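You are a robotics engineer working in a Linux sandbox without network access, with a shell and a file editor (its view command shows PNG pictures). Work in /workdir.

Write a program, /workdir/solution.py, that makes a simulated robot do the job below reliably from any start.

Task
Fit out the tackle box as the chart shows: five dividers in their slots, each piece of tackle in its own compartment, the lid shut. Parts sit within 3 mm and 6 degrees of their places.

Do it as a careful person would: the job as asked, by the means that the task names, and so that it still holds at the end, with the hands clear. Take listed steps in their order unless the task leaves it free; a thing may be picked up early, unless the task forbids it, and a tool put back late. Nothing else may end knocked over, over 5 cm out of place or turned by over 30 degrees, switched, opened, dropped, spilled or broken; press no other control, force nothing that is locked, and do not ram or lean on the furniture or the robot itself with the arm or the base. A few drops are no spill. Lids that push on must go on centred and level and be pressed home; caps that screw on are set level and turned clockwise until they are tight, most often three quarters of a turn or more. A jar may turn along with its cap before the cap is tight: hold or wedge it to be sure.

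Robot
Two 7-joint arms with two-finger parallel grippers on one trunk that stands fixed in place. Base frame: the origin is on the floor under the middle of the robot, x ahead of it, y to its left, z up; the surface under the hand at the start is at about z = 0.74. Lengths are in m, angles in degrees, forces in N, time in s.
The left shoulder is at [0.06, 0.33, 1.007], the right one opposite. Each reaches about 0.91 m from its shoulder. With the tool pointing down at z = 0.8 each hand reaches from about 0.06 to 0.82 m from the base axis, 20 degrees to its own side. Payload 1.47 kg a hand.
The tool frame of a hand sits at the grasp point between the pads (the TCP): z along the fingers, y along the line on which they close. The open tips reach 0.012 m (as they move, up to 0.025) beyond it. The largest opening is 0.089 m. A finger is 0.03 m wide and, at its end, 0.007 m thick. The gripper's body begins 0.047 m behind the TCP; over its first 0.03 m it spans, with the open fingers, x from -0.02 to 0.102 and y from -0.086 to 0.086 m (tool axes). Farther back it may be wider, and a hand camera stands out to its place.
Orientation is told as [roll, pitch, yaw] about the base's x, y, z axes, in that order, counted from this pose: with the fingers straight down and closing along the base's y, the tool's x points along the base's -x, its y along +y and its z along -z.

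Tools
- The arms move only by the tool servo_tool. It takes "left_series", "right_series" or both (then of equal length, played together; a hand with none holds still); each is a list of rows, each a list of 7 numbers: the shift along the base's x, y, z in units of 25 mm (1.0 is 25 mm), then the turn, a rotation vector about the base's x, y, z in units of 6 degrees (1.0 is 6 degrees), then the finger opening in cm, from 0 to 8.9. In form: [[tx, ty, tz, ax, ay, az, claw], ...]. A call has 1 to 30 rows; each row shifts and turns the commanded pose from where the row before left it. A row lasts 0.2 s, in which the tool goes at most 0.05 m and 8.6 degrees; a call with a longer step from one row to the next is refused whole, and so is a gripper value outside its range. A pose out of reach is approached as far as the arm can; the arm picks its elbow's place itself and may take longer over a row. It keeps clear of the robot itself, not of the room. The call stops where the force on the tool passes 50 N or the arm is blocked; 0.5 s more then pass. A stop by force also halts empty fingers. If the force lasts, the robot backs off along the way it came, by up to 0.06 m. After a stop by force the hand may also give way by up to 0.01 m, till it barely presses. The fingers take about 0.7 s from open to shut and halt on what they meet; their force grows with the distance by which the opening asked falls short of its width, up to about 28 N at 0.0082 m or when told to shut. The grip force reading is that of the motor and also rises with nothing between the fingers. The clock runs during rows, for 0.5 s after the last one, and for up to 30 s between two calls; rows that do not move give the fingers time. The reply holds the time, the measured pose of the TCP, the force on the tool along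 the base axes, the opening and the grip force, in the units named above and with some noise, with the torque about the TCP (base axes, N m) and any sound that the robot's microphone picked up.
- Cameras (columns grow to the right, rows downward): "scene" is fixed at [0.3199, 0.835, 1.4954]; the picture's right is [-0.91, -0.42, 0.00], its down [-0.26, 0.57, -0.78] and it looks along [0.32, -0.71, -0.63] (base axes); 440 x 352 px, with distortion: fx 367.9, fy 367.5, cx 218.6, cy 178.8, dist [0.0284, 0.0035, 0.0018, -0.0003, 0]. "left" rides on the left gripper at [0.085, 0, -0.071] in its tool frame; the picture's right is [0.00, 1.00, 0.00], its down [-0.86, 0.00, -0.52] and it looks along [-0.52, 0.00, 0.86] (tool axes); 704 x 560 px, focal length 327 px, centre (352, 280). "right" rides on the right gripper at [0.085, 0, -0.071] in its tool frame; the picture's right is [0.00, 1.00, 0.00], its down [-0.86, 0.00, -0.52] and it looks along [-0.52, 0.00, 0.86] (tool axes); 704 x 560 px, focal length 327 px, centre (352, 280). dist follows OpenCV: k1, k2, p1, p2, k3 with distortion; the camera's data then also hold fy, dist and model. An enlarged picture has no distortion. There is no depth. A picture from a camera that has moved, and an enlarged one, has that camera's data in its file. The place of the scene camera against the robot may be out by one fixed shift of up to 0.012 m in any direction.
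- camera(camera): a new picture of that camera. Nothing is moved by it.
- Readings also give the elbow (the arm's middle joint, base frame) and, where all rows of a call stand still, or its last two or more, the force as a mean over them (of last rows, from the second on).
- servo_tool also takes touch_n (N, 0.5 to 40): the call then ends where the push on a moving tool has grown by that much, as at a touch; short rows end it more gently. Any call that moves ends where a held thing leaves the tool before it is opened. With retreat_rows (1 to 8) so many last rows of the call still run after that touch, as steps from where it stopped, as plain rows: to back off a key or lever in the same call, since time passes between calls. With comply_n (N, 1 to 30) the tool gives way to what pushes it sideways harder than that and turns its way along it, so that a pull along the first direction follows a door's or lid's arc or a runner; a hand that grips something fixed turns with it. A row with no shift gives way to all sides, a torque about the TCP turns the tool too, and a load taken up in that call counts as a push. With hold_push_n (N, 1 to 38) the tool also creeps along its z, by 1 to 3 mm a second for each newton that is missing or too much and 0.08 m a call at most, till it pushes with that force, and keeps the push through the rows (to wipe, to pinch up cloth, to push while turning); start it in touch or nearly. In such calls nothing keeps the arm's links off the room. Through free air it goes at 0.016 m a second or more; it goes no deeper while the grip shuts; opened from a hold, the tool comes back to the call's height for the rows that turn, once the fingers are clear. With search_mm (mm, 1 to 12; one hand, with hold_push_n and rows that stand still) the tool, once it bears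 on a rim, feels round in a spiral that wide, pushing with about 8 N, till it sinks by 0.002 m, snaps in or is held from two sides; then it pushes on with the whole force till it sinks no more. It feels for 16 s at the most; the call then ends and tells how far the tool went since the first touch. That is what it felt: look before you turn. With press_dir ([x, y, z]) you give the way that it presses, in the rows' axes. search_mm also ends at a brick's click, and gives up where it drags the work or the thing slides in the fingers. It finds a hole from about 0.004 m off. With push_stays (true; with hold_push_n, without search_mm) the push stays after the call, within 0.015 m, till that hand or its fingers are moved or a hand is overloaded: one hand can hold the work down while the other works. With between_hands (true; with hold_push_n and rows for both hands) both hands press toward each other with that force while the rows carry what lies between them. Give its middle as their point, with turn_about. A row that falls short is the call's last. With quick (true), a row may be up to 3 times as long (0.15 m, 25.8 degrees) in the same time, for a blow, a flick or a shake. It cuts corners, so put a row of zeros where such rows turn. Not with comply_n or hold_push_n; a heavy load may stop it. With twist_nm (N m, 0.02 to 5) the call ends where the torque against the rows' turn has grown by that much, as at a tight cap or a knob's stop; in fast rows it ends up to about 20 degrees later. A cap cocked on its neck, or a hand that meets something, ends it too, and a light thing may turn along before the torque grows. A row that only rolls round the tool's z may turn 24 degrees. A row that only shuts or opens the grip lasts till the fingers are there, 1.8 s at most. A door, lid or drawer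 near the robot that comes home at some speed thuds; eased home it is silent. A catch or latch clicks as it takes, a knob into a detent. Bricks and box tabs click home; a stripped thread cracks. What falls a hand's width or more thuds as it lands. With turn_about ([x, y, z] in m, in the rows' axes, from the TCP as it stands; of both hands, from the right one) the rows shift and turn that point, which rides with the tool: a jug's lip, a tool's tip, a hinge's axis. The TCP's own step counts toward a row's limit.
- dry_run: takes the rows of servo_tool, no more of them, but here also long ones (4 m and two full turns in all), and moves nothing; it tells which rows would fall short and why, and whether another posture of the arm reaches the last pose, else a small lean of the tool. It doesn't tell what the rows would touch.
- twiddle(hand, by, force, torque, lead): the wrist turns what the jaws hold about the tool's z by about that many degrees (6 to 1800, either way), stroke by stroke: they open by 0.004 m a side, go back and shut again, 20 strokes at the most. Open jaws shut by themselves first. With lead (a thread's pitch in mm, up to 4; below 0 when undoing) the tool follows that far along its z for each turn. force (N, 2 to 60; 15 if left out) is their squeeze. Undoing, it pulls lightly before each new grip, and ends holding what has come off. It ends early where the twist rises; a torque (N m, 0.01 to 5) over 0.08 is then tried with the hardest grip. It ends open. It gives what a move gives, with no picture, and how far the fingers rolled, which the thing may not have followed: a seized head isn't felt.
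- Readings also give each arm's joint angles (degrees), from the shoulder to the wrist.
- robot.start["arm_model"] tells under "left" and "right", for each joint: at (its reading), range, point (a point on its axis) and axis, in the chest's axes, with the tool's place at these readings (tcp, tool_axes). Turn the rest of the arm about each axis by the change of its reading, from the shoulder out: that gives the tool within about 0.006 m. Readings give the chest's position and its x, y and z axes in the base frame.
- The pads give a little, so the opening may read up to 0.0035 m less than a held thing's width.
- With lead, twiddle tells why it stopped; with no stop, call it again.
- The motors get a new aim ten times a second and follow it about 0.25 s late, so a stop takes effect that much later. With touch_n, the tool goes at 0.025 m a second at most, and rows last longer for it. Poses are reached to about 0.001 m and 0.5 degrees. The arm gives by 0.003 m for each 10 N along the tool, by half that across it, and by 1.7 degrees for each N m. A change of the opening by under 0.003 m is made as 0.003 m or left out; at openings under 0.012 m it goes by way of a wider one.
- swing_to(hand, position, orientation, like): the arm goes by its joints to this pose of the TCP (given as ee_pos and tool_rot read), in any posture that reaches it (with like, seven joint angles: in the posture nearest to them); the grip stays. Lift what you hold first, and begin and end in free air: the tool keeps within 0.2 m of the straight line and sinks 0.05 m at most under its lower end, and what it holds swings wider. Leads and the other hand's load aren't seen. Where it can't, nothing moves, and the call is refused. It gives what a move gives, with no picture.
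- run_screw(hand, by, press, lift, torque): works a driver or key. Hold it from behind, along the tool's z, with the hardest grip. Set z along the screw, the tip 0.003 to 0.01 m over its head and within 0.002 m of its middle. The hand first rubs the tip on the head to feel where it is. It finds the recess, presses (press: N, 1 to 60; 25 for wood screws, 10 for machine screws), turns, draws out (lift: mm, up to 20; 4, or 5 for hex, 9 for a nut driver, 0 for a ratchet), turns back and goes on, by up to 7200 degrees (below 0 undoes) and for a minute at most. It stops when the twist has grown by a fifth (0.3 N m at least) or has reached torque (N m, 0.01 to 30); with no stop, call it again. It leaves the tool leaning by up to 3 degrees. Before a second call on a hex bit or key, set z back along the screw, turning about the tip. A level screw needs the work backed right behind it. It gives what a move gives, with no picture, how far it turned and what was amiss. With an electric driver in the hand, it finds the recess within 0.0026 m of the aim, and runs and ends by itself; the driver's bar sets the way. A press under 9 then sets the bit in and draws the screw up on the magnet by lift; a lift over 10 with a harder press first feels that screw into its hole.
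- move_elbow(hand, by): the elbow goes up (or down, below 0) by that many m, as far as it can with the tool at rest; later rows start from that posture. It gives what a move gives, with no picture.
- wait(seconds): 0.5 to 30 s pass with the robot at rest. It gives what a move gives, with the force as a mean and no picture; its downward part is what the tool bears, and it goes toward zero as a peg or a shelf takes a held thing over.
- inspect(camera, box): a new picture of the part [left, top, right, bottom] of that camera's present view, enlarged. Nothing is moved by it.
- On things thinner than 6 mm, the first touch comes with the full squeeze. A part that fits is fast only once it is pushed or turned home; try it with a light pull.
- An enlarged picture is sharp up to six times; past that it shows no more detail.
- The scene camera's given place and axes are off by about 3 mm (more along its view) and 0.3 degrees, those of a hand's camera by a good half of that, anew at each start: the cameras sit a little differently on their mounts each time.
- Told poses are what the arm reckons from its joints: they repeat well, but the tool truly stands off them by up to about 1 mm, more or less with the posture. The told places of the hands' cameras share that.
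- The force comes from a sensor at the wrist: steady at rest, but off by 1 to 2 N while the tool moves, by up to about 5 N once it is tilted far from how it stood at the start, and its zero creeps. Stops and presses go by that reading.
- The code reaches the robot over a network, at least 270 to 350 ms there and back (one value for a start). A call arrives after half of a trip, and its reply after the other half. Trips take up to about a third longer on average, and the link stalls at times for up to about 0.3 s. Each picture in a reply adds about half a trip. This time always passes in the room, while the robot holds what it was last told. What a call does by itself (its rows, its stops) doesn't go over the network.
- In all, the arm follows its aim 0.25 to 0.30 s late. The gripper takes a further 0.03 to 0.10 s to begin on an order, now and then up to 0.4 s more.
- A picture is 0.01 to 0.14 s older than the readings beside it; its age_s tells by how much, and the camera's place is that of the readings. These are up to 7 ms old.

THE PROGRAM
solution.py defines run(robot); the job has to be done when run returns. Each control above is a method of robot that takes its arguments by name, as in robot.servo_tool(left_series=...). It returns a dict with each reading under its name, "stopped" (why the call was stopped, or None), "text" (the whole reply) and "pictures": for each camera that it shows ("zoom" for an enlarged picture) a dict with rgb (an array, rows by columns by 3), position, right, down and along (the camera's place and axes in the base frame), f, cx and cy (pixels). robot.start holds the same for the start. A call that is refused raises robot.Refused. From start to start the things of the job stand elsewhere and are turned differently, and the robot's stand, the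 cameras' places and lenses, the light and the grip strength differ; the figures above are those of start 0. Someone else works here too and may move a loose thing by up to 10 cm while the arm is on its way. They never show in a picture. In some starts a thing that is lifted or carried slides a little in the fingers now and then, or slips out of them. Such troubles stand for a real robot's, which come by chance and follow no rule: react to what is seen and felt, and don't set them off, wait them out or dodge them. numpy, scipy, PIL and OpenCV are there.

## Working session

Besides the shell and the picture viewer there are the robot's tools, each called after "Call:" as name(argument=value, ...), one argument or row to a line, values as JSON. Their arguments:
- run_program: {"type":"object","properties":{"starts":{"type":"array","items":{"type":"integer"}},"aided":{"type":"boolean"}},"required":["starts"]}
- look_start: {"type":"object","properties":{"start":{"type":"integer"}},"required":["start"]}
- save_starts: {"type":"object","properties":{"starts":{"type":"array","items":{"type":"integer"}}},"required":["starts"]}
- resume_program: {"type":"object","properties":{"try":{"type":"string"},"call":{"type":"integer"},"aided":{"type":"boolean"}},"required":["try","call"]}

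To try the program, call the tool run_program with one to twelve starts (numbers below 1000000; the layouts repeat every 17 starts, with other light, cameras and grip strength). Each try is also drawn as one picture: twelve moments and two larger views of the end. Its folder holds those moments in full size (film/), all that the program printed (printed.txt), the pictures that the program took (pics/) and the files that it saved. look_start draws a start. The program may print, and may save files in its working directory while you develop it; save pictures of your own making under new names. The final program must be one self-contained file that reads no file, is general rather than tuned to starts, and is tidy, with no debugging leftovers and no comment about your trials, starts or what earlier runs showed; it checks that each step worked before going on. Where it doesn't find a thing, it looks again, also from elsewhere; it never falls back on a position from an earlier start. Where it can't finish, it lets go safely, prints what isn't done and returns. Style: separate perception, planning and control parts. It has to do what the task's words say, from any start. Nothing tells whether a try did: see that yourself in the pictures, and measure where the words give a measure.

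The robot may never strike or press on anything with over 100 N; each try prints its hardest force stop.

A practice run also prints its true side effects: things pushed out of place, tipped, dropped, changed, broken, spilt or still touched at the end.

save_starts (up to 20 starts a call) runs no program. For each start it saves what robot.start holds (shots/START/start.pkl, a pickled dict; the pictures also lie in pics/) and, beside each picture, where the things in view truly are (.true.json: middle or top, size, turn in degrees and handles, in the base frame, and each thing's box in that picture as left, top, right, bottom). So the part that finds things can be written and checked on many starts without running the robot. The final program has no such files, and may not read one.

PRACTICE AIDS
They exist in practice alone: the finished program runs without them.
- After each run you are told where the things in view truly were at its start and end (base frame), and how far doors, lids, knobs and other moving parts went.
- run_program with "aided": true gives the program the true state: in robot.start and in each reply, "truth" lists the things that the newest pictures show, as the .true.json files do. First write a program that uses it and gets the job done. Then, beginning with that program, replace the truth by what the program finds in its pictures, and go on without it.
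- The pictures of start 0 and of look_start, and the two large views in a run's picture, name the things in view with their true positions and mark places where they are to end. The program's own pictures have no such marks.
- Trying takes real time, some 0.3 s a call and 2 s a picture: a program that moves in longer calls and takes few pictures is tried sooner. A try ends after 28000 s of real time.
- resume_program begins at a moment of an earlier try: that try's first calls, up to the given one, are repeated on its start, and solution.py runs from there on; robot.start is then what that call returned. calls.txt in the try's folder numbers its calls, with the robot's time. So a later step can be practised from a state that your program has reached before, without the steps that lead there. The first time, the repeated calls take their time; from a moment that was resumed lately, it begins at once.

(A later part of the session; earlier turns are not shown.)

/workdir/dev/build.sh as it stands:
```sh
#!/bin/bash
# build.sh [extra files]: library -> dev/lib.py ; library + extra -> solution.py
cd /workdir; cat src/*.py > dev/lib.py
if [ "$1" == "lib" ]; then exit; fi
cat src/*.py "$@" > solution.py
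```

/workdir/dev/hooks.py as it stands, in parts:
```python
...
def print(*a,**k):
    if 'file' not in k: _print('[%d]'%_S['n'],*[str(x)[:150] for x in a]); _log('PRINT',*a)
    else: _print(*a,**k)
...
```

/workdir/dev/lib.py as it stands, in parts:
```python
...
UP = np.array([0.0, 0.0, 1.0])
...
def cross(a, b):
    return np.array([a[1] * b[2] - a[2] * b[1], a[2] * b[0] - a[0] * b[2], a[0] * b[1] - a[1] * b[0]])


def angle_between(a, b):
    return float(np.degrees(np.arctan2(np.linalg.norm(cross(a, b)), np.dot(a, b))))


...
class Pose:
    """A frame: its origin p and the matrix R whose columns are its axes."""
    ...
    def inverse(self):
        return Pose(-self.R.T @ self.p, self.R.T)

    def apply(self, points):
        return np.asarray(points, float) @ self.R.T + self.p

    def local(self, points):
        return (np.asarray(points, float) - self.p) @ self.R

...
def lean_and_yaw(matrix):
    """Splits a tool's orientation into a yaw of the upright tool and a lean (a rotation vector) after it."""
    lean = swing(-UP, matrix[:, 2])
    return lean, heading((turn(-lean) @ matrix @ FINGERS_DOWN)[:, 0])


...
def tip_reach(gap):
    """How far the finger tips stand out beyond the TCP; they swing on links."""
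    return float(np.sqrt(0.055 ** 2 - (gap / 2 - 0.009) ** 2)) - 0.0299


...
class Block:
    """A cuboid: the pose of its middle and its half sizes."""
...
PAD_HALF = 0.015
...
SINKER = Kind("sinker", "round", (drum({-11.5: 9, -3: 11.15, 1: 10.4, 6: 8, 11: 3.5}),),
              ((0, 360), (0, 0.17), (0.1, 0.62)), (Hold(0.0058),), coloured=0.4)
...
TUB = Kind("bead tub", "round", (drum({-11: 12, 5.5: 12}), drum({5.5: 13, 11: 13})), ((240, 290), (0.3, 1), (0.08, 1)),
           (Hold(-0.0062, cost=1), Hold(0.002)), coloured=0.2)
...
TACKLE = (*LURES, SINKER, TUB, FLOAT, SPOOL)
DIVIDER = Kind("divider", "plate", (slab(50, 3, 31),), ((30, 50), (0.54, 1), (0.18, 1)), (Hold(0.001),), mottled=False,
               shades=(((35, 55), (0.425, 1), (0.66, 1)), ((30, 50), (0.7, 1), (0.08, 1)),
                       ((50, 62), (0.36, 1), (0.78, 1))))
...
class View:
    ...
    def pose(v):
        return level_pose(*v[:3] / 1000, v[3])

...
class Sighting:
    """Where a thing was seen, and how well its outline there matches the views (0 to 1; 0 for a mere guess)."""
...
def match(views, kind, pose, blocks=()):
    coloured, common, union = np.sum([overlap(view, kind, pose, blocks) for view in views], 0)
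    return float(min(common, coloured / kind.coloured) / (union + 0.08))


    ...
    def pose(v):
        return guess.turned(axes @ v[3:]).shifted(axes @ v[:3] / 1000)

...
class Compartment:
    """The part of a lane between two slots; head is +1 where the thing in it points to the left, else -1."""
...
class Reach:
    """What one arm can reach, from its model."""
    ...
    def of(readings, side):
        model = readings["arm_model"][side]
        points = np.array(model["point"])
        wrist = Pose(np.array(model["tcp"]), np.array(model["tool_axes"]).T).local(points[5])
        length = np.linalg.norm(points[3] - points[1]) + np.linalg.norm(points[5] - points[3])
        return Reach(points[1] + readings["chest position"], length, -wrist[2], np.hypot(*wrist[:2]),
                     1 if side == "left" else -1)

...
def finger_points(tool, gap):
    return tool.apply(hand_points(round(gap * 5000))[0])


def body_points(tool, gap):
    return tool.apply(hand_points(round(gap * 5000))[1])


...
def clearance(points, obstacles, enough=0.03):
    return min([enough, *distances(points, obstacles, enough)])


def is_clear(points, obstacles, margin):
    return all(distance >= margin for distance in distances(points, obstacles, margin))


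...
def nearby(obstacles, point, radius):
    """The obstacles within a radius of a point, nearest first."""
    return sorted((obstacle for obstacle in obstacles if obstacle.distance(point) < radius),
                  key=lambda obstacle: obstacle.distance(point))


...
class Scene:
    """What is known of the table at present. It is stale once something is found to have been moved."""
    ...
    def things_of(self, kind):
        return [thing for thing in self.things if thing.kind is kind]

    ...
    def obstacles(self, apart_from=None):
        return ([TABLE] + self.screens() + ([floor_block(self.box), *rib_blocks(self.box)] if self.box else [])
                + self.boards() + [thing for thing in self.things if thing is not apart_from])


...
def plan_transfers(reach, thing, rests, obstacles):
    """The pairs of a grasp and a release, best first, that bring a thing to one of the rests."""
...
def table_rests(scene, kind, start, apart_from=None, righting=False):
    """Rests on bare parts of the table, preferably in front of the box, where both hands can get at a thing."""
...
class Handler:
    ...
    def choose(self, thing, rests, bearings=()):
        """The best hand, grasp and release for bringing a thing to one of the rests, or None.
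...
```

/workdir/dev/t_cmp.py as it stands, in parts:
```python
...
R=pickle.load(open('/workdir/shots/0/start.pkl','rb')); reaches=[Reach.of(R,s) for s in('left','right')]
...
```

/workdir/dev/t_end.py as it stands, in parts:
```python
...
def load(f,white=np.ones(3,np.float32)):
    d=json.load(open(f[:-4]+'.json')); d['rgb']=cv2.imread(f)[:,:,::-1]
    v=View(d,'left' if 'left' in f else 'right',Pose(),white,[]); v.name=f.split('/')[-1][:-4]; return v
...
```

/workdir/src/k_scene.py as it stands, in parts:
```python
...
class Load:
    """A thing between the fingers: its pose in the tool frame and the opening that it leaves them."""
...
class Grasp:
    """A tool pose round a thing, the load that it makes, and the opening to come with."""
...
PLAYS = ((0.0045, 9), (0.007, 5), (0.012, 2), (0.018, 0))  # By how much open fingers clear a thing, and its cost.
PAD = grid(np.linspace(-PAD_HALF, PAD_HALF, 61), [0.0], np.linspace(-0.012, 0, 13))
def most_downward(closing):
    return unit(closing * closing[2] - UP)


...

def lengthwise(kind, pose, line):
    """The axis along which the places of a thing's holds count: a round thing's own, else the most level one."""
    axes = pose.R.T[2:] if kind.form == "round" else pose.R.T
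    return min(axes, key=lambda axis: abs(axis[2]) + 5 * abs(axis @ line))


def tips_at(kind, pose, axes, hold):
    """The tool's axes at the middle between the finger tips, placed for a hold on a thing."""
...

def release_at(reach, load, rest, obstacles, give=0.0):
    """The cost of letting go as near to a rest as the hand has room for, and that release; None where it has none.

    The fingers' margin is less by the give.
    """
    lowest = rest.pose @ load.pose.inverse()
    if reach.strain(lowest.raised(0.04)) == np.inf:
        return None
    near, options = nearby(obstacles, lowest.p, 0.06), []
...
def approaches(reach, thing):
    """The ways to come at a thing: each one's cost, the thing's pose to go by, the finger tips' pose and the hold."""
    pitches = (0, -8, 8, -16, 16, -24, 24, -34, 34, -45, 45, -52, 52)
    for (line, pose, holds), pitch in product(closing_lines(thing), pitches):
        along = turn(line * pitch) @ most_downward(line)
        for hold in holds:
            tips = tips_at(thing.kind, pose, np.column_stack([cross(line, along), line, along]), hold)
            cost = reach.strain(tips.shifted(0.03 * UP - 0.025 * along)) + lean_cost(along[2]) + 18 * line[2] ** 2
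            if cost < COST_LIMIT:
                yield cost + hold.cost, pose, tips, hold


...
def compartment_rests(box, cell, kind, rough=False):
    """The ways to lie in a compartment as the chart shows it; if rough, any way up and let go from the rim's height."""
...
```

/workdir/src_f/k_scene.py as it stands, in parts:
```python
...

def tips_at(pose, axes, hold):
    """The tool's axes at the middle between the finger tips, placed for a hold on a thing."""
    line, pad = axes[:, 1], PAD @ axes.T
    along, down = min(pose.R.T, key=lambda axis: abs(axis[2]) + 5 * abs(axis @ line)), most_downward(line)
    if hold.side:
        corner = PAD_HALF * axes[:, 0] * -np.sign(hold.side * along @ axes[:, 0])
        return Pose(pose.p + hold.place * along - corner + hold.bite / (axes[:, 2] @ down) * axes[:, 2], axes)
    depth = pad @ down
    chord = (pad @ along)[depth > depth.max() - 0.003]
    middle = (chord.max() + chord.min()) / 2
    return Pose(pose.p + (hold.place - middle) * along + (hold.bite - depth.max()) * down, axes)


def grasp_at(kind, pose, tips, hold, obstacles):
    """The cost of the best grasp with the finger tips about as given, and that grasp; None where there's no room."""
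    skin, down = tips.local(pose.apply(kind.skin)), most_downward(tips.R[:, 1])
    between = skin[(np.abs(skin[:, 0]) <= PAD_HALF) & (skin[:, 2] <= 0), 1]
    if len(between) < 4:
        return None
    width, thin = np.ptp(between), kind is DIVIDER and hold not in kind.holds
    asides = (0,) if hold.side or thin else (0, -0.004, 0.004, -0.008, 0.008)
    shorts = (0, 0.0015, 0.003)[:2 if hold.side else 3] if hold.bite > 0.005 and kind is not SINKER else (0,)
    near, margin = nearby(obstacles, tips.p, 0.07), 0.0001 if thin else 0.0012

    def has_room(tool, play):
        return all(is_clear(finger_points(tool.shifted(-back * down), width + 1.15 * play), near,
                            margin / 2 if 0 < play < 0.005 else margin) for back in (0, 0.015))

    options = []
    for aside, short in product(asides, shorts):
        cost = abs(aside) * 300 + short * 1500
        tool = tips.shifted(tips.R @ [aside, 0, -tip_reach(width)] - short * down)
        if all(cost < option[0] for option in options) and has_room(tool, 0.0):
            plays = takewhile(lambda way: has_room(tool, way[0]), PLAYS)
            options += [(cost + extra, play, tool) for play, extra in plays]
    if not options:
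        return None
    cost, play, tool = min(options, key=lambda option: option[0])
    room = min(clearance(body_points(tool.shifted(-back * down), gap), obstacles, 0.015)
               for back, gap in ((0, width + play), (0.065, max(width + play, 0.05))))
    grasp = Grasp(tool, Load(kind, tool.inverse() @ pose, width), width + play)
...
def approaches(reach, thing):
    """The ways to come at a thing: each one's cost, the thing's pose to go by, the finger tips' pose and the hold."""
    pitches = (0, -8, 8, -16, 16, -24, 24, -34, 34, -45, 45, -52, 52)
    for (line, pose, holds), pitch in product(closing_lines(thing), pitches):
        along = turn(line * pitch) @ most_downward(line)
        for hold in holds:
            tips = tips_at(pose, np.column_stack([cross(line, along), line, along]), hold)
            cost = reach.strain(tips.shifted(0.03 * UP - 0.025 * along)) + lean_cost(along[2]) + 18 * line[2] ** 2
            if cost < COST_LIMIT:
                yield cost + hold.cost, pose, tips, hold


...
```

```bash
cd /workdir; cat dev/t_cmp.py; cat > /tmp/tu.py <<'E'
import pickle,sys,numpy as np,importlib
sys.path.insert(0,'/workdir/dev')
lib=importlib.import_module(sys.argv[1]); globals().update(vars(lib))
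st=pickle.load(open('/workdir/shots/0/start.pkl','rb')); reach=Reach.of(st,'right')
KN={k.name:k for k in (*TACKLE,DIVIDER)}
def _t(p): return '%s y%.0f l%.0f'%((p.p*1000).round(),lean_and_yaw(p.R)[1],angle_between(p.R[:,2],-UP))
for run,n in (('079_start505',422),('079_start505',509)):
    import glob
    f=min((f for f in glob.glob(f'/workdir/runs/{run}/v*.pkl') if int(f[-7:-4])>n))
    d=pickle.load(open(f,'rb'))
    sc=Scene(box=Pose(*d['box']),board=Pose(*d['board']),rack=Pose(*d['rack']),seated=d['seated'])
    sc.things=[Sighting(KN[n],Pose(p,Rm),mt) for n,p,Rm,mt in d['things'] if n in KN]
    sc.bare={'r':np.full((400,700),0.06)}
    if not sc.things_of(TUB): print('none',f); continue
    th=sc.things_of(TUB)[0]; print(f,th.pose.p.round(3),th.pose.R[:,2].round(2))
    for c,(g,r) in islice(plan_transfers(reach,th,table_rests(sc,TUB,th.pose,th,True),sc.obstacles(th)),4):
        i=g.load.pose.inverse(); print('  ',round(c),_t(g.tool),'tip',(1000*i.apply([0,0,tip_reach(g.load.width)])).round(),i.R[:,2].round(2),'centre in tips',(1000*(g.load.pose.p-[0,0,tip_reach(g.load.width)])).round(1),round(1000*g.load.width,1),'->',_t(r.tool),'tilt',round(angle_between(r.rest.pose.R[:,2],UP)),'drop',r.drop)
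E
python3 /tmp/tu.py lib_f; python3 /tmp/tu.py lib
```

```text
import sys,pickle,glob,re,importlib,numpy as np,time
sys.path.insert(0,'/workdir/dev')
L=importlib.import_module(sys.argv[1]); globals().update(vars(L))
R=pickle.load(open('/workdir/shots/0/start.pkl','rb')); reaches=[Reach.of(R,s) for s in('left','right')]
KN={k.name:k for k in (*TACKLE,DIVIDER)}
CELLS=dict(zip(TACKLE,[(2,0,3),(2,3,6),(1,0,2),(1,2,5),(1,5,6),(0,0,1),(0,1,4),(0,4,6)]))
out={}
for run in sorted(glob.glob('/workdir/runs/075*')+glob.glob('/workdir/runs/054*')+glob.glob('/workdir/runs/050*')):
    try: lines=open(run+'/log.txt').read().split('\n')
    except OSError: continue
    for l in lines:
        m=re.match(r'\[(\d+) .*confirm True',l)
        if not m: continue
        try: d=pickle.load(open(f'{run}/v{int(m[1]):03d}.pkl','rb'))
        except OSError: continue
        if 'board' not in d: continue
        sc=Scene(box=Pose(*d['box']),board=d['board'] and Pose(*d['board']),rack=d['rack'] and Pose(*d['rack']),seated=d['seated'])
        sc.things=[Sighting(KN[n],Pose(p,Rm),mt) for n,p,Rm,mt in d['things'] if n in KN]
        tool=Pose(*d['tool']); t=min(sc.things,key=lambda t:np.linalg.norm(t.pose.p-tool.p-0.08*most_downward(tool.R[:,1])))
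        if t.kind is DIVIDER or t.kind in LURES: continue
        rests=compartment_rests(sc.box,Compartment(*CELLS[t.kind]),t.kind)
        ps=[p for r in reaches for p in [next(plan_transfers(r,t,rests,sc.obstacles(t)),None)] if p]
        p=min(ps,key=lambda p:p[0],default=None)
        if p:
            g=p[1][0].load.pose.inverse(); tip=g.apply([0,0,tip_reach(p[1][0].load.width)])
            txt='c%.0f tip %s l%.0f->%.0f w%.1f'%(p[0],(tip*1000).round().astype(int),angle_between(p[1][0].tool.R[:,2],-UP),angle_between(p[1][1].tool.R[:,2],-UP),1000*p[1][0].load.width)
        else: txt='None'
        print(run[-12:],m[1],t.kind.name,'t%.0f'%angle_between(t.pose.R[:,2],UP),'|',txt,flush=True)
/workdir/runs/079_start505/v425.pkl [ 0.41  -0.242  0.751] [ 0.  0. -1.]
   34 [ 419. -228.  774.] y60 l45 tip [ 2.  0. -5.] [ 0.71 -0.    0.71] centre in tips [-4.7 -0.   2.5] 24.0 -> [407.  21. 774.] y-3 l45 tilt 90 drop 0.0045000000000000005
   34 [ 415. -226.  774.] y75 l45 tip [ 2.  0. -5.] [ 0.71 -0.    0.71] centre in tips [-4.7  0.   2.5] 24.0 -> [407.  21. 774.] y-3 l45 tilt 90 drop 0.0045000000000000005
   34 [ 410. -226.  774.] y90 l45 tip [ 2. -0. -5.] [ 0.71 -0.    0.71] centre in tips [-4.7  0.   2.5] 24.0 -> [407.  21. 774.] y-3 l45 tilt 90 drop 0.0045000000000000005
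   34 [ 406. -226.  774.] y105 l45 tip [ 2.  0. -5.] [0.71 0.   0.71] centre in tips [-4.7 -0.   2.5] 24.0 -> [407.  21. 774.] y-3 l45 tilt 90 drop 0.0045000000000000005
/workdir/runs/079_start505/v521.pkl [0.43  0.02  0.751] [-0.  0. -1.]
   33 [414.  20. 774.] y180 l45 tip [ 2. -0. -5.] [ 0.71 -0.    0.71] centre in tips [-4.7  0.   2.5] 24.0 -> [407.  21. 772.] y-3 l45 tilt 90 drop 0.003
   33 [414.  24. 774.] y165 l45 tip [ 2.  0. -5.] [ 0.71 -0.    0.71] centre in tips [-4.7 -0.   2.5] 24.0 -> [407.  21. 772.] y-3 l45 tilt 90 drop 0.003
   33 [414.  16. 774.] y-165 l45 tip [ 2. -0. -5.] [ 0.71 -0.    0.71] centre in tips [-4.7  0.   2.5] 24.0 -> [407.  21. 772.] y-3 l45 tilt 90 drop 0.003
   33 [416.  28. 774.] y150 l45 tip [ 2. -0. -5.] [0.71 0.   0.71] centre in tips [-4.7  0.   2.5] 24.0 -> [407.  21. 772.] y-3 l45 tilt 90 drop 0.003
/workdir/runs/079_start505/v425.pkl [ 0.41  -0.242  0.751] [ 0.  0. -1.]
/workdir/runs/079_start505/v521.pkl [0.43  0.02  0.751] [-0.  0. -1.]
```

```bash
cd /workdir; cat src/n_scout.py
```

```text
class Scout:
    """Moves the cameras about and keeps the scene up to date with what they show."""

    def __init__(self, mover):
        self.mover, self.rig, self.scene = mover, mover.rig, mover.scene
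        self.offset = Pose()

    def views_from(self, hand, poses):
        """A view from each of the poses that the hand gets to."""
        for pose in poses:
            try:
                self.mover.travel(hand, hand.reach.within(pose), WIDE_OPEN)
            except Setback:
                continue
            yield hand.look()

    def close_views(self, hand, where, apart_from=None):
        """Views from near by of the point that where() gives, each from another side if the room allows."""
        scene, taken = self.scene, []
        while True:
            point, obstacles = where(), scene.obstacles(apart_from)
            options = [(view[0] + abs(wrap(yaw - hand.wound_yaw)) / 60 + 3 * (yaw in taken), yaw, view[1])
                       for yaw in range(0, 360, 45) for view in [close_view(hand.reach, point, yaw, obstacles)] if view]
            options.sort(key=lambda option: option[0])
            options = [option for option in options if taken and abs(wrap(option[1] - taken[-1])) > 80] or options
            taken.append(options[self.mover.travel_to_any(hand, [option[2] for option in options], WIDE_OPEN)][1])
            yield self.check_box(hand)[0] if scene.is_over_box(point, 0.06) else hand.look()

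    def hands_for(self, point):
        """The hands, the one that is better placed for a point first."""
        return sorted(self.rig.hands, key=lambda hand: np.linalg.norm(point - hand.reach.shoulder)
                      + 0.4 * min(np.linalg.norm(point - hand.pose.p), 0.4))

    # ---- Box and chart

    def balance_colours(self):
        for hand in self.rig.hands:
            self.mover.park(hand)
            hand.white = white_point(hand.picture())

    def find_box(self):
        for hand in self.rig.hands:
            self.mover.park(hand.other)
            places = ((0.45, 0.06), (0.35, 0.0), (0.55, 0.1), (0.45, 0.3))
            for view in self.views_from(hand, (tool_pose([x, y * hand.sign, 1.05]) for x, y in places)):
                box = find_box(view)
                if box is not None:
                    self.scene.move_box(box)
                    return
        raise Setback("the box wasn't found")

    def calibrate(self, hand):
        """Learns how the hand's camera sits on its mount, from views of the box at several turns of the wrist."""
        self.mover.park(hand.other)
        for height in (0.17, 0.2, 0.15):
            over = self.scene.box.apply([-0.04, 0.04 * hand.sign, height])
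            poses = [tool_pose(over, yaw * hand.sign, pitch) for yaw, pitch in ((0, 0), (60, 10), (130, 0))]
            views = list(self.views_from(hand, poses))
            boxes = [follow_box(view, self.scene.box) for view in views]
            if len(views) == len(poses) and all(box is not None and box.apart(boxes[0])[0] < 0.015 for box in boxes):
                error, box = calibrate_mount(views, boxes)
                if rims_agree(views, box):
                    hand.mount_error = error
                    self.scene.move_box(box)
                    return
            self.scene.move_box(next((box for box in boxes[::-1] if box is not None), self.scene.box))
        raise Setback(f"the {hand.side} camera couldn't be set against the box")

    def chart_views(self, hand, side):
        """Views toward the back of the table on one side; where a drawing shows, one aimed right at it follows."""
        self.mover.park(hand.other)
        x, y = self.scene.box.p[:2]
        poses = (tool_pose([max(x - back, 0.38), y + aside * side, 1.02], yaw * side, pitch)
                 for back, aside, yaw, pitch in ((0.1, 0.29, 5, -49), (0.15, 0.36, -8, -42), (0.05, 0.24, 18, -54),
                                                 (0.1, 0.29, 40, -45), (0.15, 0.1, -10, -45)))
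        for view in self.views_from(hand, poses):
            yield view
            aims = [view.camera.p + view.rays(corners.mean(0)) for corners in drawing_corners(view)]
            yield from self.views_from(hand, (camera_pose(view.camera.p, aim, 16.0) for aim in aims[:1]))

    def read_chart(self):
        charts = (read_chart(view) for across, hand in product((1, -1), self.rig.hands)
                  for view in self.chart_views(hand, across * hand.sign))
        self.scene.chart = next(filter(None, charts), None)
        if self.scene.chart is None:
            raise Setback("the chart couldn't be read")

    def check_box(self, hand):
        """Takes the box's pose from a view of this hand, as it stands; gives the view and that pose, if it shows."""
        view = hand.look()
        box = follow_box(view, self.scene.box)
        if box is not None:
            self.scene.move_box(box)
        return view, box

    def watch(self, hand, point=None, zoom=1.0):
        """Views of the box, or of a point over it, from a hand and from its partner, in terms of the first one's arm.

        The arms reckon their places slightly differently; the box, which both cameras see, ties them together.
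        """
        far_view, far_box = self.check_box(hand.other)
        view, box = self.check_box(hand)
        if box is None and far_box is None:
            raise Setback("the box is out of sight")
        if box is not None and far_box is not None and box.apart(far_box)[0] < 0.008:
            offset = box @ far_box.inverse()
            self.offset = offset if hand is self.rig.left else offset.inverse()
        offset = self.offset if hand is self.rig.left else self.offset.inverse()
        if box is None:
            self.scene.move_box(offset @ far_box)
        if point is not None:
            far_view = hand.other.look(point, zoom)
        far_view.camera = offset @ far_view.camera
        return [far_view, view]

    def views_of_box(self, place):
        """Two close views of a place, given in the box's frame, taken while the box stood still."""
        scene = self.scene
        for hand in self.hands_for(scene.box.apply(place)):
            views, box = [], scene.box
            try:
                for view in islice(self.close_views(hand, lambda: scene.box.apply(place)), 4):
                    views, box = [*(views if scene.box.apart(box)[0] < 0.005 else []), view], scene.box
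                    if len(views) == 2:
                        return views
            except Setback:
                continue
        raise Setback("the box couldn't be looked into")

    def check_slot(self, slot, views=None):
        """Notes whether a divider sits in a slot, from the views if they show it, else from close ones."""
        scene = self.scene
        scene.seated.discard(slot)
        if (views and is_seated(views, divider_seat(scene.box, *slot), scene.screens())
                or is_seated(self.views_of_box([lane_x(slot[0]), slot_y(slot[1]), 0.0]),
                             divider_seat(scene.box, *slot), scene.screens())):
            scene.seated.add(slot)
            scene.things = [thing for thing in scene.things if not scene.is_seated(thing)]

    def review_box(self):
        """Goes over all that should be in the box, and looks closer at whatever isn't plainly there."""
        scene = self.scene
        views, box = self.views_of_box([0, 0, 0.02]), scene.box
        doubted = [thing for thing in scene.things if scene.is_over_box(thing.pose.p)
                   and not sight_in_place(views, thing, scene.screens(thing))]
        for slot in scene.chart.slots:
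            self.check_slot(slot, views if scene.box.apart(box)[0] < 0.004 else None)
        for thing in doubted:
            if thing in scene.things:
                self.inspect(thing)

    def look_at_lid(self):
        for hand in self.rig.hands:
            self.mover.post(hand, (60, 72, 50, 85, 90, 75))
        views = [self.check_box(hand)[0] for hand in self.rig.hands]
        angle = lid_angle(views, self.scene.box)
        if angle is None:
            raise Setback("the lid's tab isn't in sight")
        self.scene.lid, self.rig.clicked = angle, False

    # ---- Loose things

    def survey(self, hand, kinds, wide=False):
        """Looks over the hand's side of the table for things of these kinds, and for the boards."""
        scene, turn_out = self.scene, 25 * hand.sign
        places = [(0.36, 0.14, 0), (0.36, 0.40, 0), (0.6, 0.40, 0), (0.58, 0.2, 0), (0.62, 0.28, -15)]
        if wide:
            places = [(0.3, 0.02, 0), (0.5, 0.0, 0), (0.6, 0.12, -20), (0.45, 0.28, 0), (0.66, 0.42, -15),
                      (0.45, 0.55, 0), (0.28, 0.3, 10)]
            turn_out = 60 * hand.sign
        views = list(self.views_from(hand, (tool_pose([x, y * hand.sign, 1.0], turn_out * (1 - abs(pitch) / 20), pitch)
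                                            for x, y, pitch in places)))
        if not views:
            raise Setback(f"the {hand.side} hand couldn't look over the table")
        scene.board = find_board(views, BOARD, scene.board, scene.screens())
        scene.move_rack(find_board(views, RACK, scene.rack, scene.screens()))
        scene.bare[hand.side] = bare_table(views)
        for kind in kinds:
            self.note_things(views, kind)

    def note_things(self, views, kind):
        """Brings the loose things of a kind up to date with the views."""
        scene = self.scene
        found = [replace(thing, views=()) for thing in search_thing(views, kind, scene.screens())]
        if kind is DIVIDER and scene.rack:
            racked = [sight_racked(views, scene.rack, place, scene.screens()) for place in rack_places(scene.rack)]
            found = [replace(thing, views=thing.views[-1:]) for thing in racked] + found
        found = [thing for thing in found if thing.match > 0.55 and not scene.is_seated(thing)
                 and not any(is_part_of(thing, other) for other in scene.things)]
        known = [thing for thing in scene.things_of(kind) if not is_gone(views, thing, scene.screens())]
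        count = DIVIDER_COUNT - len(scene.seated) if kind is DIVIDER else 1
        scene.things = [thing for thing in scene.things if thing.kind is not kind] + distinct(found + known)[:count]

    def find(self, kind):
        """A close sighting of the next thing of a kind, looked for over ever more of the table and in the box."""
        scene = self.scene
        hands = self.rig.hands if kind is DIVIDER else self.rig.hands[::-1]
        if scene.stale:
            self.survey(hands[0], [kind] if kind is DIVIDER else [one for one in TACKLE if not scene.is_packed(one)])
            scene.stale = False
        searches = [partial(self.survey, hand, [kind], wide) for wide in (False, True) for hand in hands]
        searches.insert(1, lambda: self.note_things(self.views_of_box([0, 0, 0.02]), kind))
        while searches or scene.things_of(kind):
            thing = min(scene.things_of(kind), key=lambda one: (one.match > 0, one.pose.apart(scene.box)[0]),
                        default=None)
            if thing is None:
                searches.pop(0)()
            elif thing.views or self.inspect(thing):
                return thing
        raise Lost(f"the {kind.name} wasn't found")

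    def inspect(self, thing):
        """Sights a thing closely from two sides, and tells whether it did; else forgets the thing."""
        for hand in self.hands_for(thing.pose.p):
            try:
                if self.sight_closely(hand, thing):
                    return True
                break
            except Setback:
                continue
        self.scene.things.remove(thing)
        return False

    def sight_closely(self, hand, thing):
        scene, views, box = self.scene, [], self.scene.box
        for view in islice(self.close_views(hand, lambda: thing.pose.p, thing), 4):
            views, box = [*(views[-1:] if scene.box.apart(box)[0] < 0.005 else []), view], scene.box
            seen = sight_again(views, thing, scene.things, scene.screens(thing))
            if seen is None and len(views) > 1:
                views = views[-1:]
                seen = sight_again(views, thing, scene.things, scene.screens(thing))
            if seen is None:
                continue
            if scene.is_over_box(seen.pose.p) and seen.kind not in (DIVIDER, SINKER):
                view.enlarged = hand.look(seen.pose.p, min(0.135 / (seen.kind.half.max() + 0.015), 4.0))
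            shift = seen.pose.apart(thing.pose)[0]
            scene.stale |= thing.match > 0 and shift > 0.025
            if len(views) > 1 and shift < 0.04:
                thing.adopt(self.come_to_rest(views, seen, scene.screens(thing)))
                return True
            thing.pose = seen.pose
        return False

    def follow_boards(self, views):
        scene = self.scene
        scene.board = follow_board(views, BOARD, scene.board, scene.screens())
        scene.move_rack(follow_board(views, RACK, scene.rack, scene.screens()))

    def come_to_rest(self, views, seen, screens):
        """A sighting, refined by what the thing stands in or lies on."""
        scene = self.scene
        self.follow_boards(views)
        for place in rack_places(scene.rack) if seen.kind is DIVIDER and scene.rack else ():
            if place.apart(seen.pose)[0] < 0.018:
                racked = sight_racked(views, scene.rack, place, scene.screens())
                if racked.match > seen.match - 0.12:
                    return racked
        standing = scene.is_over_box(seen.pose.p) and (stand_tub(views, seen, screens) if seen.kind is TUB
                                                       else stand_sinker(views, seen))
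        if standing:
            return standing
        lying = (seen.kind is SPOOL and settle_spool(views, seen, scene.spool_rests(seen.pose.p), screens)
                 or settle(views, seen, scene.levels(seen), screens))
        return sharpened(views, lying, screens) if scene.is_on_box_floor(lying) else lying

    def confirm(self, hand, thing):
        """Refines a sighting by a view from where the hand stands; tells whether the thing is still just there."""
        scene, expected = self.scene, thing.pose
        view = self.check_box(hand)[0] if scene.is_over_box(expected.p) else hand.look()
        if scene.is_racked(thing):
            self.follow_boards([view])
            shows = sight_racked([view], scene.rack, thing.pose, scene.screens()).match > 0.45
        else:
            shows = sight_in_place([view], thing, scene.screens(thing))
            if shows:
                boxed, screens = scene.is_on_box_floor(thing), scene.screens(thing)
                unmoved = shows.pose.apart(expected)[0] < (0.005 if boxed else 0.0035)
                views = [*(earlier for earlier in thing.views[-2:] if unmoved and earlier.side == hand.side), view]
                lying = fit_lying(views, thing.kind, thing.pose, screens)
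                thing.adopt(sharpened(views, lying, screens) if boxed else lying)
        if not shows:
            thing.views = ()
        return bool(shows) and thing.pose.apart(expected)[0] < 0.012

    def in_hand(self, hand):
        """Measures the box, and how the load sits between the fingers; tells whether the load showed clearly."""
        load, tool = hand.load, hand.pose
        views = self.watch(hand, (tool @ load.pose).p, 3.0 if load.kind is DIVIDER else 2.0)
        seen = sight_held(views, load.kind, tool @ load.pose, tool.R, self.scene.screens())
        held = tool.inverse() @ seen.pose
        hand.load = Load(load.kind, held, hand.gap) if load.kind is DIVIDER else load.slid(held, hand.gap)
        return seen.match > 0.5
```

```bash
cd /workdir; python3 - <<'E'
p='src/k_scene.py'; s=open(p).read()
a=s.index("def lengthwise("); b=s.index("def release_at(")
s=s[:a]+'''def tips_at(pose, axes, hold):
    """The tool's axes at the middle between the finger tips, placed for a hold on a thing."""
    line, pad = axes[:, 1], PAD @ axes.T
    along, down = min(pose.R.T, key=lambda axis: abs(axis[2]) + 5 * abs(axis @ line)), most_downward(line)
    if hold.side:
        corner = PAD_HALF * axes[:, 0] * -np.sign(hold.side * along @ axes[:, 0])
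        return Pose(pose.p + hold.place * along - corner + hold.bite / (axes[:, 2] @ down) * axes[:, 2], axes)
    depth, level = pad @ down, cross(line, down)
    chord = (pad @ level)[depth > depth.max() - 0.003]
    middle = (chord.max() + chord.min()) / 2
    return Pose(pose.p + hold.place * along - middle * level + (hold.bite - depth.max()) * down, axes)


def width_between(tips, skin, border=0.0):
    """How wide a thing is between the pads, leaving out a border along their edges."""
    aside, across, ahead = tips.local(skin).T
    across = across[(np.abs(aside) <= PAD_HALF - border) & (ahead <= -border)]
    return np.ptp(across) if len(across) > 3 else 0.0


def grasp_at(kind, pose, tips, hold, obstacles):
    """The cost of the best grasp with the finger tips about as given, and that grasp; None where there's no room.

    Pads that bear with their edges on a slope would squeeze the thing out.
    """
    skin, down = pose.apply(kind.skin), most_downward(tips.R[:, 1])
    width, thin = width_between(tips, skin), kind is DIVIDER and hold not in kind.holds
    if not width:
        return None
    asides = (0,) if hold.side or thin else (0, -0.004, 0.004, -0.008, 0.008)
    shorts = (0, 0.0015, 0.003)[:2 if hold.side else 3] if hold.bite > 0.005 and kind is not SINKER else (0,)
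    near, margin = nearby(obstacles, tips.p, 0.07), 0.0001 if thin else 0.0012

    def has_room(tool, play):
        return all(is_clear(finger_points(tool.shifted(-back * down), width + 1.15 * play), near,
                            margin / 2 if 0 < play < 0.005 else margin) for back in (0, 0.015))

    def is_firm(shifted):
        return hold.side or kind is DIVIDER or width_between(shifted, skin, 0.003) > width - 0.0011

    options = []
    for aside, short in product(asides, shorts):
        cost, shifted = abs(aside) * 300 + short * 1500, tips.shifted(aside * tips.R[:, 0] - short * down)
        tool = shifted.shifted(-tip_reach(width) * tips.R[:, 2])
        if all(cost < option[0] for option in options) and is_firm(shifted) and has_room(tool, 0.0):
            plays = takewhile(lambda way: has_room(tool, way[0]), PLAYS)
            options += [(cost + extra, play, tool) for play, extra in plays]
    if not options:
        return None
    cost, play, tool = min(options, key=lambda option: option[0])
    room = min(clearance(body_points(tool.shifted(-back * down), gap), obstacles, 0.015)
               for back, gap in ((0, width + play), (0.065, max(width + play, 0.05))))
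    grasp = Grasp(tool, Load(kind, tool.inverse() @ pose, width), width + play)
    return (cost + 300 * (0.015 - room), grasp) if room > 0.005 else None


'''+s[b:]
s=s.replace("tips = tips_at(thing.kind, pose, np.column_stack","tips = tips_at(pose, np.column_stack")
open(p,'w').write(s)
E
dev/build.sh lib; python3 /tmp/tu.py lib | cut -c1-170
cat > dev/t_cmp2.py <<'E'
"""All recorded choose() situations: first plan to box / righting / any, for one lib."""
import sys,pickle,glob,re,importlib,numpy as np,time,os
from multiprocessing import Pool
sys.path.insert(0,'/workdir/dev')
L=importlib.import_module(sys.argv[1]); globals().update(vars(L))
R=pickle.load(open('/workdir/shots/0/start.pkl','rb')); reaches=[Reach.of(R,s) for s in('left','right')]
KN={k.name:k for k in (*TACKLE,DIVIDER)}
CELLS=dict(zip(TACKLE,[(2,0,3),(2,3,6),(1,0,2),(1,2,5),(1,5,6),(0,0,1),(0,1,4),(0,4,6)]))
class C: compartments={k:Compartment(*v) for k,v in CELLS.items()}; block=Block(Pose(np.array([2.,2,2])),np.ones(3)*.01)
def one(a):
    run,n=a
    try: d=pickle.load(open(f'{run}/v{n:03d}.pkl','rb'))
    except OSError: return
    if 'board' not in d: return
    sc=Scene(box=Pose(*d['box']),board=d['board'] and Pose(*d['board']),rack=d['rack'] and Pose(*d['rack']),seated=d['seated'],chart=C)
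    sc.things=[Sighting(KN[n],Pose(p,Rm),mt) for n,p,Rm,mt in d['things'] if n in KN]
    sc.bare={'r':np.full((400,700),0.06)}
    tool=Pose(*d['tool']); t=min(sc.things,key=lambda t:np.linalg.norm(t.pose.p-tool.p-0.08*most_downward(tool.R[:,1])))
    if t.kind is DIVIDER: return
    for name,rests in (('box',lambda:compartment_rests(sc.box,C.compartments[t.kind],t.kind)),('right',lambda:table_rests(sc,t.kind,t.pose,t,True)),('any',lambda:table_rests(sc,t.kind,t.pose,t,False))):
        rests=rests()
        ps=[p for r in reaches for p in [next(plan_transfers(r,t,rests,sc.obstacles(t)),None)] if p]
        p=min(ps,key=lambda p:p[0],default=None)
        if p: break
    if p:
        g=p[1][0].load.pose.inverse(); tip=g.apply([0,0,tip_reach(p[1][0].load.width)])
        txt='%s c%.0f tip %s l%.0f->%.0f w%.1f'%(name,p[0],(tip*1000).round().astype(int),angle_between(p[1][0].tool.R[:,2],-UP),angle_between(p[1][1].tool.R[:,2],-UP),1000*p[1][0].load.width)
    else: txt='None'
    return '%s %d %s t%.0f | %s'%(run[-12:],n,t.kind.name,angle_between(t.pose.R[:,2],UP),txt)
jobs=[(run,int(m[1])) for pat in ('079','075','054','050') for run in sorted(glob.glob(f'/workdir/runs/{pat}*')) if os.path.exists(run+'/log.txt') for l in open(run+'/log.txt') for m in [re.match(r'\[(\d+) .*confirm True',l)] if m]
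with Pool(os.cpu_count()) as P:
    for r in P.imap(one,jobs):
        if r: print(r,flush=True)
E
nproc; export OMP_NUM_THREADS=1 OPENBLAS_NUM_THREADS=1; time (timeout 550 python3 dev/t_cmp2.py lib > /tmp/c_new.txt); wc -l /tmp/c_new.txt
```

```text
/workdir/runs/079_start505/v425.pkl [ 0.41  -0.242  0.751] [ 0.  0. -1.]
   34 [ 419. -228.  774.] y60 l45 tip [ 2.  0. -5.] [ 0.71 -0.    0.71] centre in tips [-4.7  0.   2.5] 24.0 -> [407.  21. 774.] y-3 l45 tilt 90 drop 0.004500000000000000
   34 [ 415. -226.  774.] y75 l45 tip [ 2.  0. -5.] [ 0.71 -0.    0.71] centre in tips [-4.7  0.   2.5] 24.0 -> [407.  21. 774.] y-3 l45 tilt 90 drop 0.004500000000000000
   34 [ 410. -226.  774.] y90 l45 tip [ 2. -0. -5.] [ 0.71 -0.    0.71] centre in tips [-4.7  0.   2.5] 24.0 -> [407.  21. 774.] y-3 l45 tilt 90 drop 0.004500000000000000
   34 [ 406. -226.  774.] y105 l45 tip [ 2.  0. -5.] [0.71 0.   0.71] centre in tips [-4.7 -0.   2.5] 24.0 -> [407.  21. 774.] y-3 l45 tilt 90 drop 0.0045000000000000005
/workdir/runs/079_start505/v521.pkl [0.43  0.02  0.751] [-0.  0. -1.]
   33 [414.  20. 774.] y180 l45 tip [ 2. -0. -5.] [ 0.71 -0.    0.71] centre in tips [-4.8  0.   2.5] 24.0 -> [407.  21. 772.] y-3 l45 tilt 90 drop 0.003
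   33 [414.  24. 774.] y165 l45 tip [ 2.  0. -5.] [ 0.71 -0.    0.71] centre in tips [-4.8  0.   2.5] 24.0 -> [407.  21. 772.] y-3 l45 tilt 90 drop 0.003
   33 [414.  16. 774.] y-165 l45 tip [ 2.  0. -5.] [ 0.71 -0.    0.71] centre in tips [-4.8  0.   2.5] 24.0 -> [407.  21. 772.] y-3 l45 tilt 90 drop 0.003
   33 [416.  28. 774.] y150 l45 tip [ 2. -0. -5.] [0.71 0.   0.71] centre in tips [-4.8  0.   2.5] 24.0 -> [407.  21. 772.] y-3 l45 tilt 90 drop 0.003
2
0 /tmp/c_new.txtTraceback (most recent call last):
  File "/workdir/dev/t_cmp2.py", line 32, in <module>
    for r in P.imap(one,jobs):
             ~~~~~~^^^^^^^^^^
    raise value
    put(task)
    ~~~^^^^^^
    self._send_bytes(_ForkingPickler.dumps(obj))
                     ~~~~~~~~~~~~~~~~~~~~~^^^^^
    cls(buf, protocol).dump(obj)
    ~~~~~~~~~~~~~~~~~~~~~~~^^^^^
_pickle.PicklingError: Can't pickle <function one at 0x7fb800b937e0>: attribute lookup one on lib failed

real	0m0.458s
user	0m0.388s
sys	0m0.062s
```

```bash
cd /workdir; sed -i "s/globals().update(vars(L))/globals().update({k:v for k,v in vars(L).items() if k[:2]!='__'})/" dev/t_cmp2.py; sed -i "s/Pool(os.cpu_count())/Pool(1)/" dev/t_cmp2.py; export OMP_NUM_THREADS=1 OPENBLAS_NUM_THREADS=1; (nohup python3 dev/t_cmp2.py lib > /tmp/c_new.txt 2>&1 &) ; (nohup python3 dev/t_cmp2.py lib_f > /tmp/c_old.txt 2>&1 &); sleep 2; cat src/e_things.py | sed -n 1,260p
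```

```text
# ---- Loose things ----------------------------------------------------------------------------------------------------

@dataclass(eq=False)
class Sighting:
    """Where a thing was seen, and how well its outline there matches the views (0 to 1; 0 for a mere guess)."""
    kind: Kind
    pose: Pose
    match: float = 0.0
    views: tuple = ()

    def adopt(self, other):
        self.pose, self.match, self.views = other.pose, other.match, other.views

    def distance(self, points):
        local = self.pose.local(points)
        return np.min([(local @ faces[:, :3].T + faces[:, 3]).max(-1) for faces in self.kind.faces], 0)


def outlines(view, kind, pose):
    """The convex outline of each of the thing's parts in the picture."""
    pixels = [view.project(pose.apply(part)) for part in kind.parts]
    return [part[cv2.convexHull(part.astype(np.float32), returnPoints=False)[:, 0]] for part in pixels]


def outline_distance(view, kind, pose, pixels):
    """How far, in mm, the pixels lie outside the thing's outline."""
    distances = []
    for corners in outlines(view, kind, pose):
        normals = (np.roll(corners, -1, 0) - corners) @ [[0, -1], [1, 0]]
        normals /= np.linalg.norm(normals, axis=1, keepdims=True) + 1e-9
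        distances.append((pixels @ normals.T - (corners * normals).sum(1)).max(1))
    return np.min(distances, 0) * 1000 * view.depth(pose.p) / view.focal


def drawn(view, kind, pose, margin=0.0):
    """The mask of the pixels that the thing, grown by a margin, would cover."""
    mask, width = np.zeros(view.val.shape, np.uint8), round(2 * margin * view.focal / max(view.depth(pose.p), 0.03))
    for corners in outlines(view, kind, pose):
        corners = np.round(np.clip(corners, -4000, 4000) * 8).astype(np.int32)
        cv2.fillConvexPoly(mask, corners, 1, shift=3)
        if width > 1:
            cv2.polylines(mask, [corners], True, 1, width, shift=3)
    return mask > 0


def disc(pixels):
    return cv2.getStructuringElement(cv2.MORPH_ELLIPSE, (2 * int(max(pixels, 1)) + 1,) * 2)


def silhouette(view, kind, pose, reach):
    """The mask of what shows of the thing within reach of where it is expected.

    That is its own colour, and whatever is joined to it and unlike the ground round about.
    """
    near = drawn(view, kind, pose, reach)
    own = near & view.own_colour(kind)
    mask = own.copy()
    if kind.mottled and own.any() and not near.all():
        ring, ground = drawn(view, kind, pose, reach + 0.005) & ~near, np.zeros((TINTS, TINTS), np.float32)
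        np.add.at(ground, tuple(view.tint[ring].T), 1)
        common = cv2.GaussianBlur(ground, (0, 0), 1) > 0.002 * ground.sum()
        mask[near] |= ndimage.distance_transform_edt(~common)[tuple(view.tint[near].T)] > 1.5
        mask[near] |= (view.sat[near] < 0.16) & (view.val[near] > 1.3 * np.percentile(view.val[ring], 80))
    size = view.focal / max(view.depth(pose.p), 0.03) / 1000
    mask = cv2.morphologyEx(cv2.medianBlur(mask.astype(np.uint8), 3), cv2.MORPH_CLOSE, disc(size))
    _, labels = cv2.connectedComponents(mask)
    votes = np.bincount(labels[own & drawn(view, kind, pose, reach / 2)], minlength=2)
    votes[0] = 0
    return np.isin(labels, np.flatnonzero(votes > 0.05 * votes.max()))


def border(view, kind, pose, reach, blocks):
    """Up to some 120 pixels on the true border of the thing's silhouette."""
    contours, _ = cv2.findContours(silhouette(view, kind, pose, reach).astype(np.uint8), cv2.RETR_EXTERNAL,
                                   cv2.CHAIN_APPROX_NONE)
    pixels = np.concatenate([np.zeros((0, 1, 2), int), *contours])[:, 0]
    inner = cv2.erode(drawn(view, kind, pose, reach).astype(np.uint8), disc(1))
    pixels = pixels[inner[pixels[:, 1], pixels[:, 0]] > 0][::len(pixels) // 120 + 1].astype(float)
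    return pixels[is_shown(view, kind, pose, pixels, blocks)]


def is_shown(view, kind, pose, pixels, blocks):
    """At which of the pixels nothing stands between the camera and the thing."""
    front = Block(pose, kind.half).grown(0.004).entry(view.camera.p, view.rays(pixels)) + 0.007
    return ~view.hidden(pixels, np.minimum(front, view.depth(pose.p) + min(kind.half[1:].max(), 0.01)), blocks)


def overlap(view, kind, pose, blocks):
    """The shares of the thing's outline that show its colours and its silhouette, and that should show it."""
    model, seen = drawn(view, kind, pose), silhouette(view, kind, pose, 0.008)
    white = np.zeros_like(model)
    if kind.form == "long" and seen.any():  # A dark back looks like shade, a white belly like the floor.
        level = np.median(view.val[seen])
        white = model & (view.sat < 0.16) & (view.val > max(0.9 * level, 0.45))
        seen |= white | (model & (view.val < 0.5 * level))
    if kind.form != "plate":
        seen = ndimage.binary_fill_holes(seen)
    rows, columns = np.nonzero(model | seen)
    stride = len(rows) // 1500 + 1
    shown = is_shown(view, kind, pose, np.column_stack([columns, rows])[::stride].astype(float), blocks)
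    at = rows[::stride][shown], columns[::stride][shown]
    whole = max(model.sum(), *(cv2.contourArea(corners.astype(np.float32)) for corners in outlines(view, kind, pose)))
    own = (model & view.own_colour(kind))[at].sum()
    return np.array([own + min(white[at].sum(), 2 * own), (model & seen)[at].sum(), shown.sum()]) * stride / (whole + 1)


def match(views, kind, pose, blocks=()):
    coloured, common, union = np.sum([overlap(view, kind, pose, blocks) for view in views], 0)
    return float(min(common, coloured / kind.coloured) / (union + 0.08))


def fit_thing(views, kind, guess, slack, blocks=(), reaches=(0.012, 0.004), axes=None):
    """The sighting near a guess whose outline fits the views.

    slack tells how far off the guess may be, in mm along and degrees about the axes (its own if none are given).
    """
    axes = guess.R if axes is None else axes

    def pose(v):
        return guess.turned(axes @ v[3:]).shifted(axes @ v[:3] / 1000)

    def misfit(v):
        off = np.concatenate([outline_distance(view, kind, pose(v), pixels) for view, pixels in zip(views, borders)])
        return np.concatenate([soft * np.arcsinh(off / soft), 2 * v / slack])

    values, views = np.zeros(6), [view for view in views if view.faces(guess.p, kind.half.max())]
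    for reach in reaches:
        borders, soft = [border(view, kind, pose(values), reach, blocks) for view in views], 125 * reach
        if sum(map(len, borders)) < 12:
            return Sighting(kind, guess)
        values = least_squares(lambda v: misfit(v - 100), values + 100, method="lm", diff_step=1e-4, xtol=1e-5,
                               ftol=1e-3, max_nfev=150).x - 100
    return Sighting(kind, pose(values), match(views, kind, pose(values), blocks), tuple(views))


LYING_SLACK = np.array([20, 20, 0.05, 0.1, 0.1, 20])


def slack_of(kind, views):
    """How far off a guess at a thing that lies about may be; one view alone tells little about its height."""
    slack = {"long": [20, 20, 4, 3, 10, 30], "round": [20, 20, 4, 12, 12, 5], "plate": [20, 20, 4, 10, 10, 30],
             "board": [50, 50, 0.1, 0.1, 0.1, 30]}[kind.form]
    return np.array(slack, float) * (1 if len(views) > 1 else np.array([1, 1, 0.1, 0.3, 0.3, 1]))


def postures(kind, middle, yaw):
    """The ways in which a thing may lie whose colour shows round a middle, stretched along a yaw."""
    if kind.form == "long":
        return [level_pose(*middle, yaw + flip) @ Pose(np.array([-kind.mark, 0, 0])) for flip in (0, 180)]
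    if kind.form == "round":
        tilts = [(way, 30 if kind is SPOOL else 90) for way in range(0, 360, 60)]
        tilts += [(way, 90) for way in range(0, 180, 45) if kind is SPOOL]
        return [Pose(middle)] + [Pose(middle, spin(way) @ turn([0, tilt, 0])) for way, tilt in tilts]
    return [level_pose(*middle, yaw), *(Pose(middle, spin(yaw + way) @ turn([90, 0, 0])) for way in (0, 90))]


def colour_patches(view, kind, blocks=()):
    """The middle, on the level at which things lie, and the yaw of each patch of the kind's colour and size."""
    own = cv2.morphologyEx(view.own_colour(kind).astype(np.uint8), cv2.MORPH_OPEN, np.ones((2, 2)))
    _, labels, stats, middles = cv2.connectedComponentsWithStats(cv2.morphologyEx(own, cv2.MORPH_CLOSE, disc(1)))
    level, found = BOARD_Z + 0.004, []
    for index in np.flatnonzero(stats[1:, cv2.CC_STAT_AREA] > 20) + 1:
        middle = view.on_level(middles[index], level)
        depth = view.depth(middle)
        share = stats[index, cv2.CC_STAT_AREA] * (depth / view.focal) ** 2 / (4 * np.prod(np.sort(kind.half)[1:]))
        least = 0.025 if kind.form == "long" else 0.2 * kind.coloured
        if (least < share < 2 and (WORK_AREA[0] < middle[:2]).all() and (middle[:2] < WORK_AREA[1]).all()
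                and not view.hidden(middles[index][None], depth, blocks)[0]):
            points = view.on_level(np.argwhere(labels == index)[:, ::-1], level)
            found.append((points.mean(0), heading(np.linalg.eigh(np.cov(points[:, :2].T))[1][:, 1]), share))
    return [patch[:2] for patch in sorted(found, key=lambda patch: abs(np.log(patch[2] / 0.7)))[:6]]


def label_votes(views, tub):
    """How much more the end of the tub toward its z looks like the one with the white label than the other does.

    A label is white from every side, unlike a base that mirrors a lamp.
    """
    votes = {-1: [], 1: []}
    for view, end in product(views, votes):
        spots = tub.apply(grid(*[np.linspace(-0.006, 0.006, 5)] * 2, [end * TUB.half[2]]))
        facing = end * tub.R[:, 2] @ unit(view.camera.p - spots[12])
        if facing > 0.15 and not view.hidden(view.project(spots), view.depth(spots)).all():
            votes[end].append(facing * (view.sample(view.sat < 0.18, spots).mean() - 0.3))
    return min(votes[1], default=0.0) - min(votes[-1], default=0.0)


def eye_votes(views, kind, pose):
    """How much more the end of a lure toward its x looks like the one with the eye than the other does."""
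    votes, (place, across, colour) = 0.0, kind.eye
    for view, end in product(views, (-1, 1)):
        spots = grid(end * place + np.linspace(-0.006, 0.006, 13), np.linspace(-across, across, 11), [0.0])
        spots = pose.apply(spots) + 0.005 * unit(view.camera.p - pose.p)
        ring = view.colour(*colour) & (view.val > 0.85 * np.median(view.sample(view.val, spots)))
        votes += end * view.sample(ring, spots).mean()
    return votes


def right_way_round(views, thing):
    """The sighting, turned end for end if its marks call for that where its outline doesn't tell."""
    if thing.kind is TUB and label_votes(views, thing.pose) < 0:
        return replace(thing, pose=thing.pose @ Pose(R=turn([180, 0, 0])))
    if thing.kind.eye and eye_votes(views, thing.kind, thing.pose) < -0.02:
        return replace(thing, pose=thing.pose @ Pose(R=spin(180)))
    return thing


def search_thing(views, kind, blocks=()):
    """The sightings, best first, that fit the patches of the kind's colour in the views."""
    sightings = []
    for view in views[::-1]:
        for middle, yaw in colour_patches(view, kind, blocks):
            if any(sighting.match > 0.75 and drawn(view, kind, sighting.pose)[tuple(view.pixel(middle)[::-1])]
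                   for sighting in sightings):
                continue
            guesses = postures(kind, middle, yaw)[:1 if kind.form == "round" else None]
            rough = [fit_thing([view], kind, guess, slack_of(kind, [view]), blocks, (0.012,)) for guess in guesses]
            fits = [fit_thing(views, kind, one.pose, slack_of(kind, views), blocks, (0.02, 0.008, 0.004))
                    for one in rough if one.match > 0.35]
            if fits and kind.form == "round" and fits[0].match > 0.5:
                tilted = [fit_thing(views, kind, guess, slack_of(kind, views), blocks, (0.006, 0.004))
                          for guess in postures(kind, fits[0].pose.p, yaw)[1:]]
                fits += [replace(one, match=one.match - 0.01) for one in tilted]
            sightings += [one for one in fits if kind is not FLOAT or one.pose.local(middle)[0] < kind.mark / 3]
    return sorted((right_way_round(views, sighting) for sighting in sightings), key=lambda sighting: -sighting.match)


def sight_again(views, thing, others, blocks):
    """The best sighting in the views of a thing that is expected at a pose among other things, or None.

    A thing that was just set down most likely lies as it was left.
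    """
    kind, standing = thing.kind, stand_sinker(views, thing)
    if standing:
        return standing
    near = [fit_thing(views, kind, thing.pose, slack_of(kind, views), blocks)]
    if kind is DIVIDER:
        near.append(fit_thing(views, kind, flattened(kind, thing.pose), LYING_SLACK, blocks, (0.012, 0.004), np.eye(3)))
    near = max(near, key=lambda one: one.match)
    trust = 0.15 if thing.match == 0 and kind is not DIVIDER and near.pose.apart(thing.pose)[0] < 0.008 else 0.02
    found = [one for one in search_thing(views, kind, blocks)
             if one.pose.apart(thing.pose)[0] < 0.2 and not any(is_part_of(one, other) for other in others)]
    if kind is DIVIDER and near.match > 0.68:  # Others of its kind may stand near by.
        found = [one for one in found if one.pose.apart(near.pose)[0] < 0.02]
    best = max([near, *found], key=lambda one: one.match + trust * (one is near))
    if best.match + trust * (best is near) < 0.52:
        return None
    return right_way_round(views, best)


def flattened(kind, pose):
    """The pose turned the shortest way to one in which the thing can lie or stand on level ground."""
    if kind.form == "long":
        return level_pose(*pose.p, pose.yaw) @ Pose(R=turn([0, kind.pitch, 0]))
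    axes = pose.R.T[2 if kind.form == "round" else 0:]
    return pose.turned(swing(max([*axes, *-axes], key=lambda axis: axis[2]), UP))


def settle(views, thing, levels, blocks):
```

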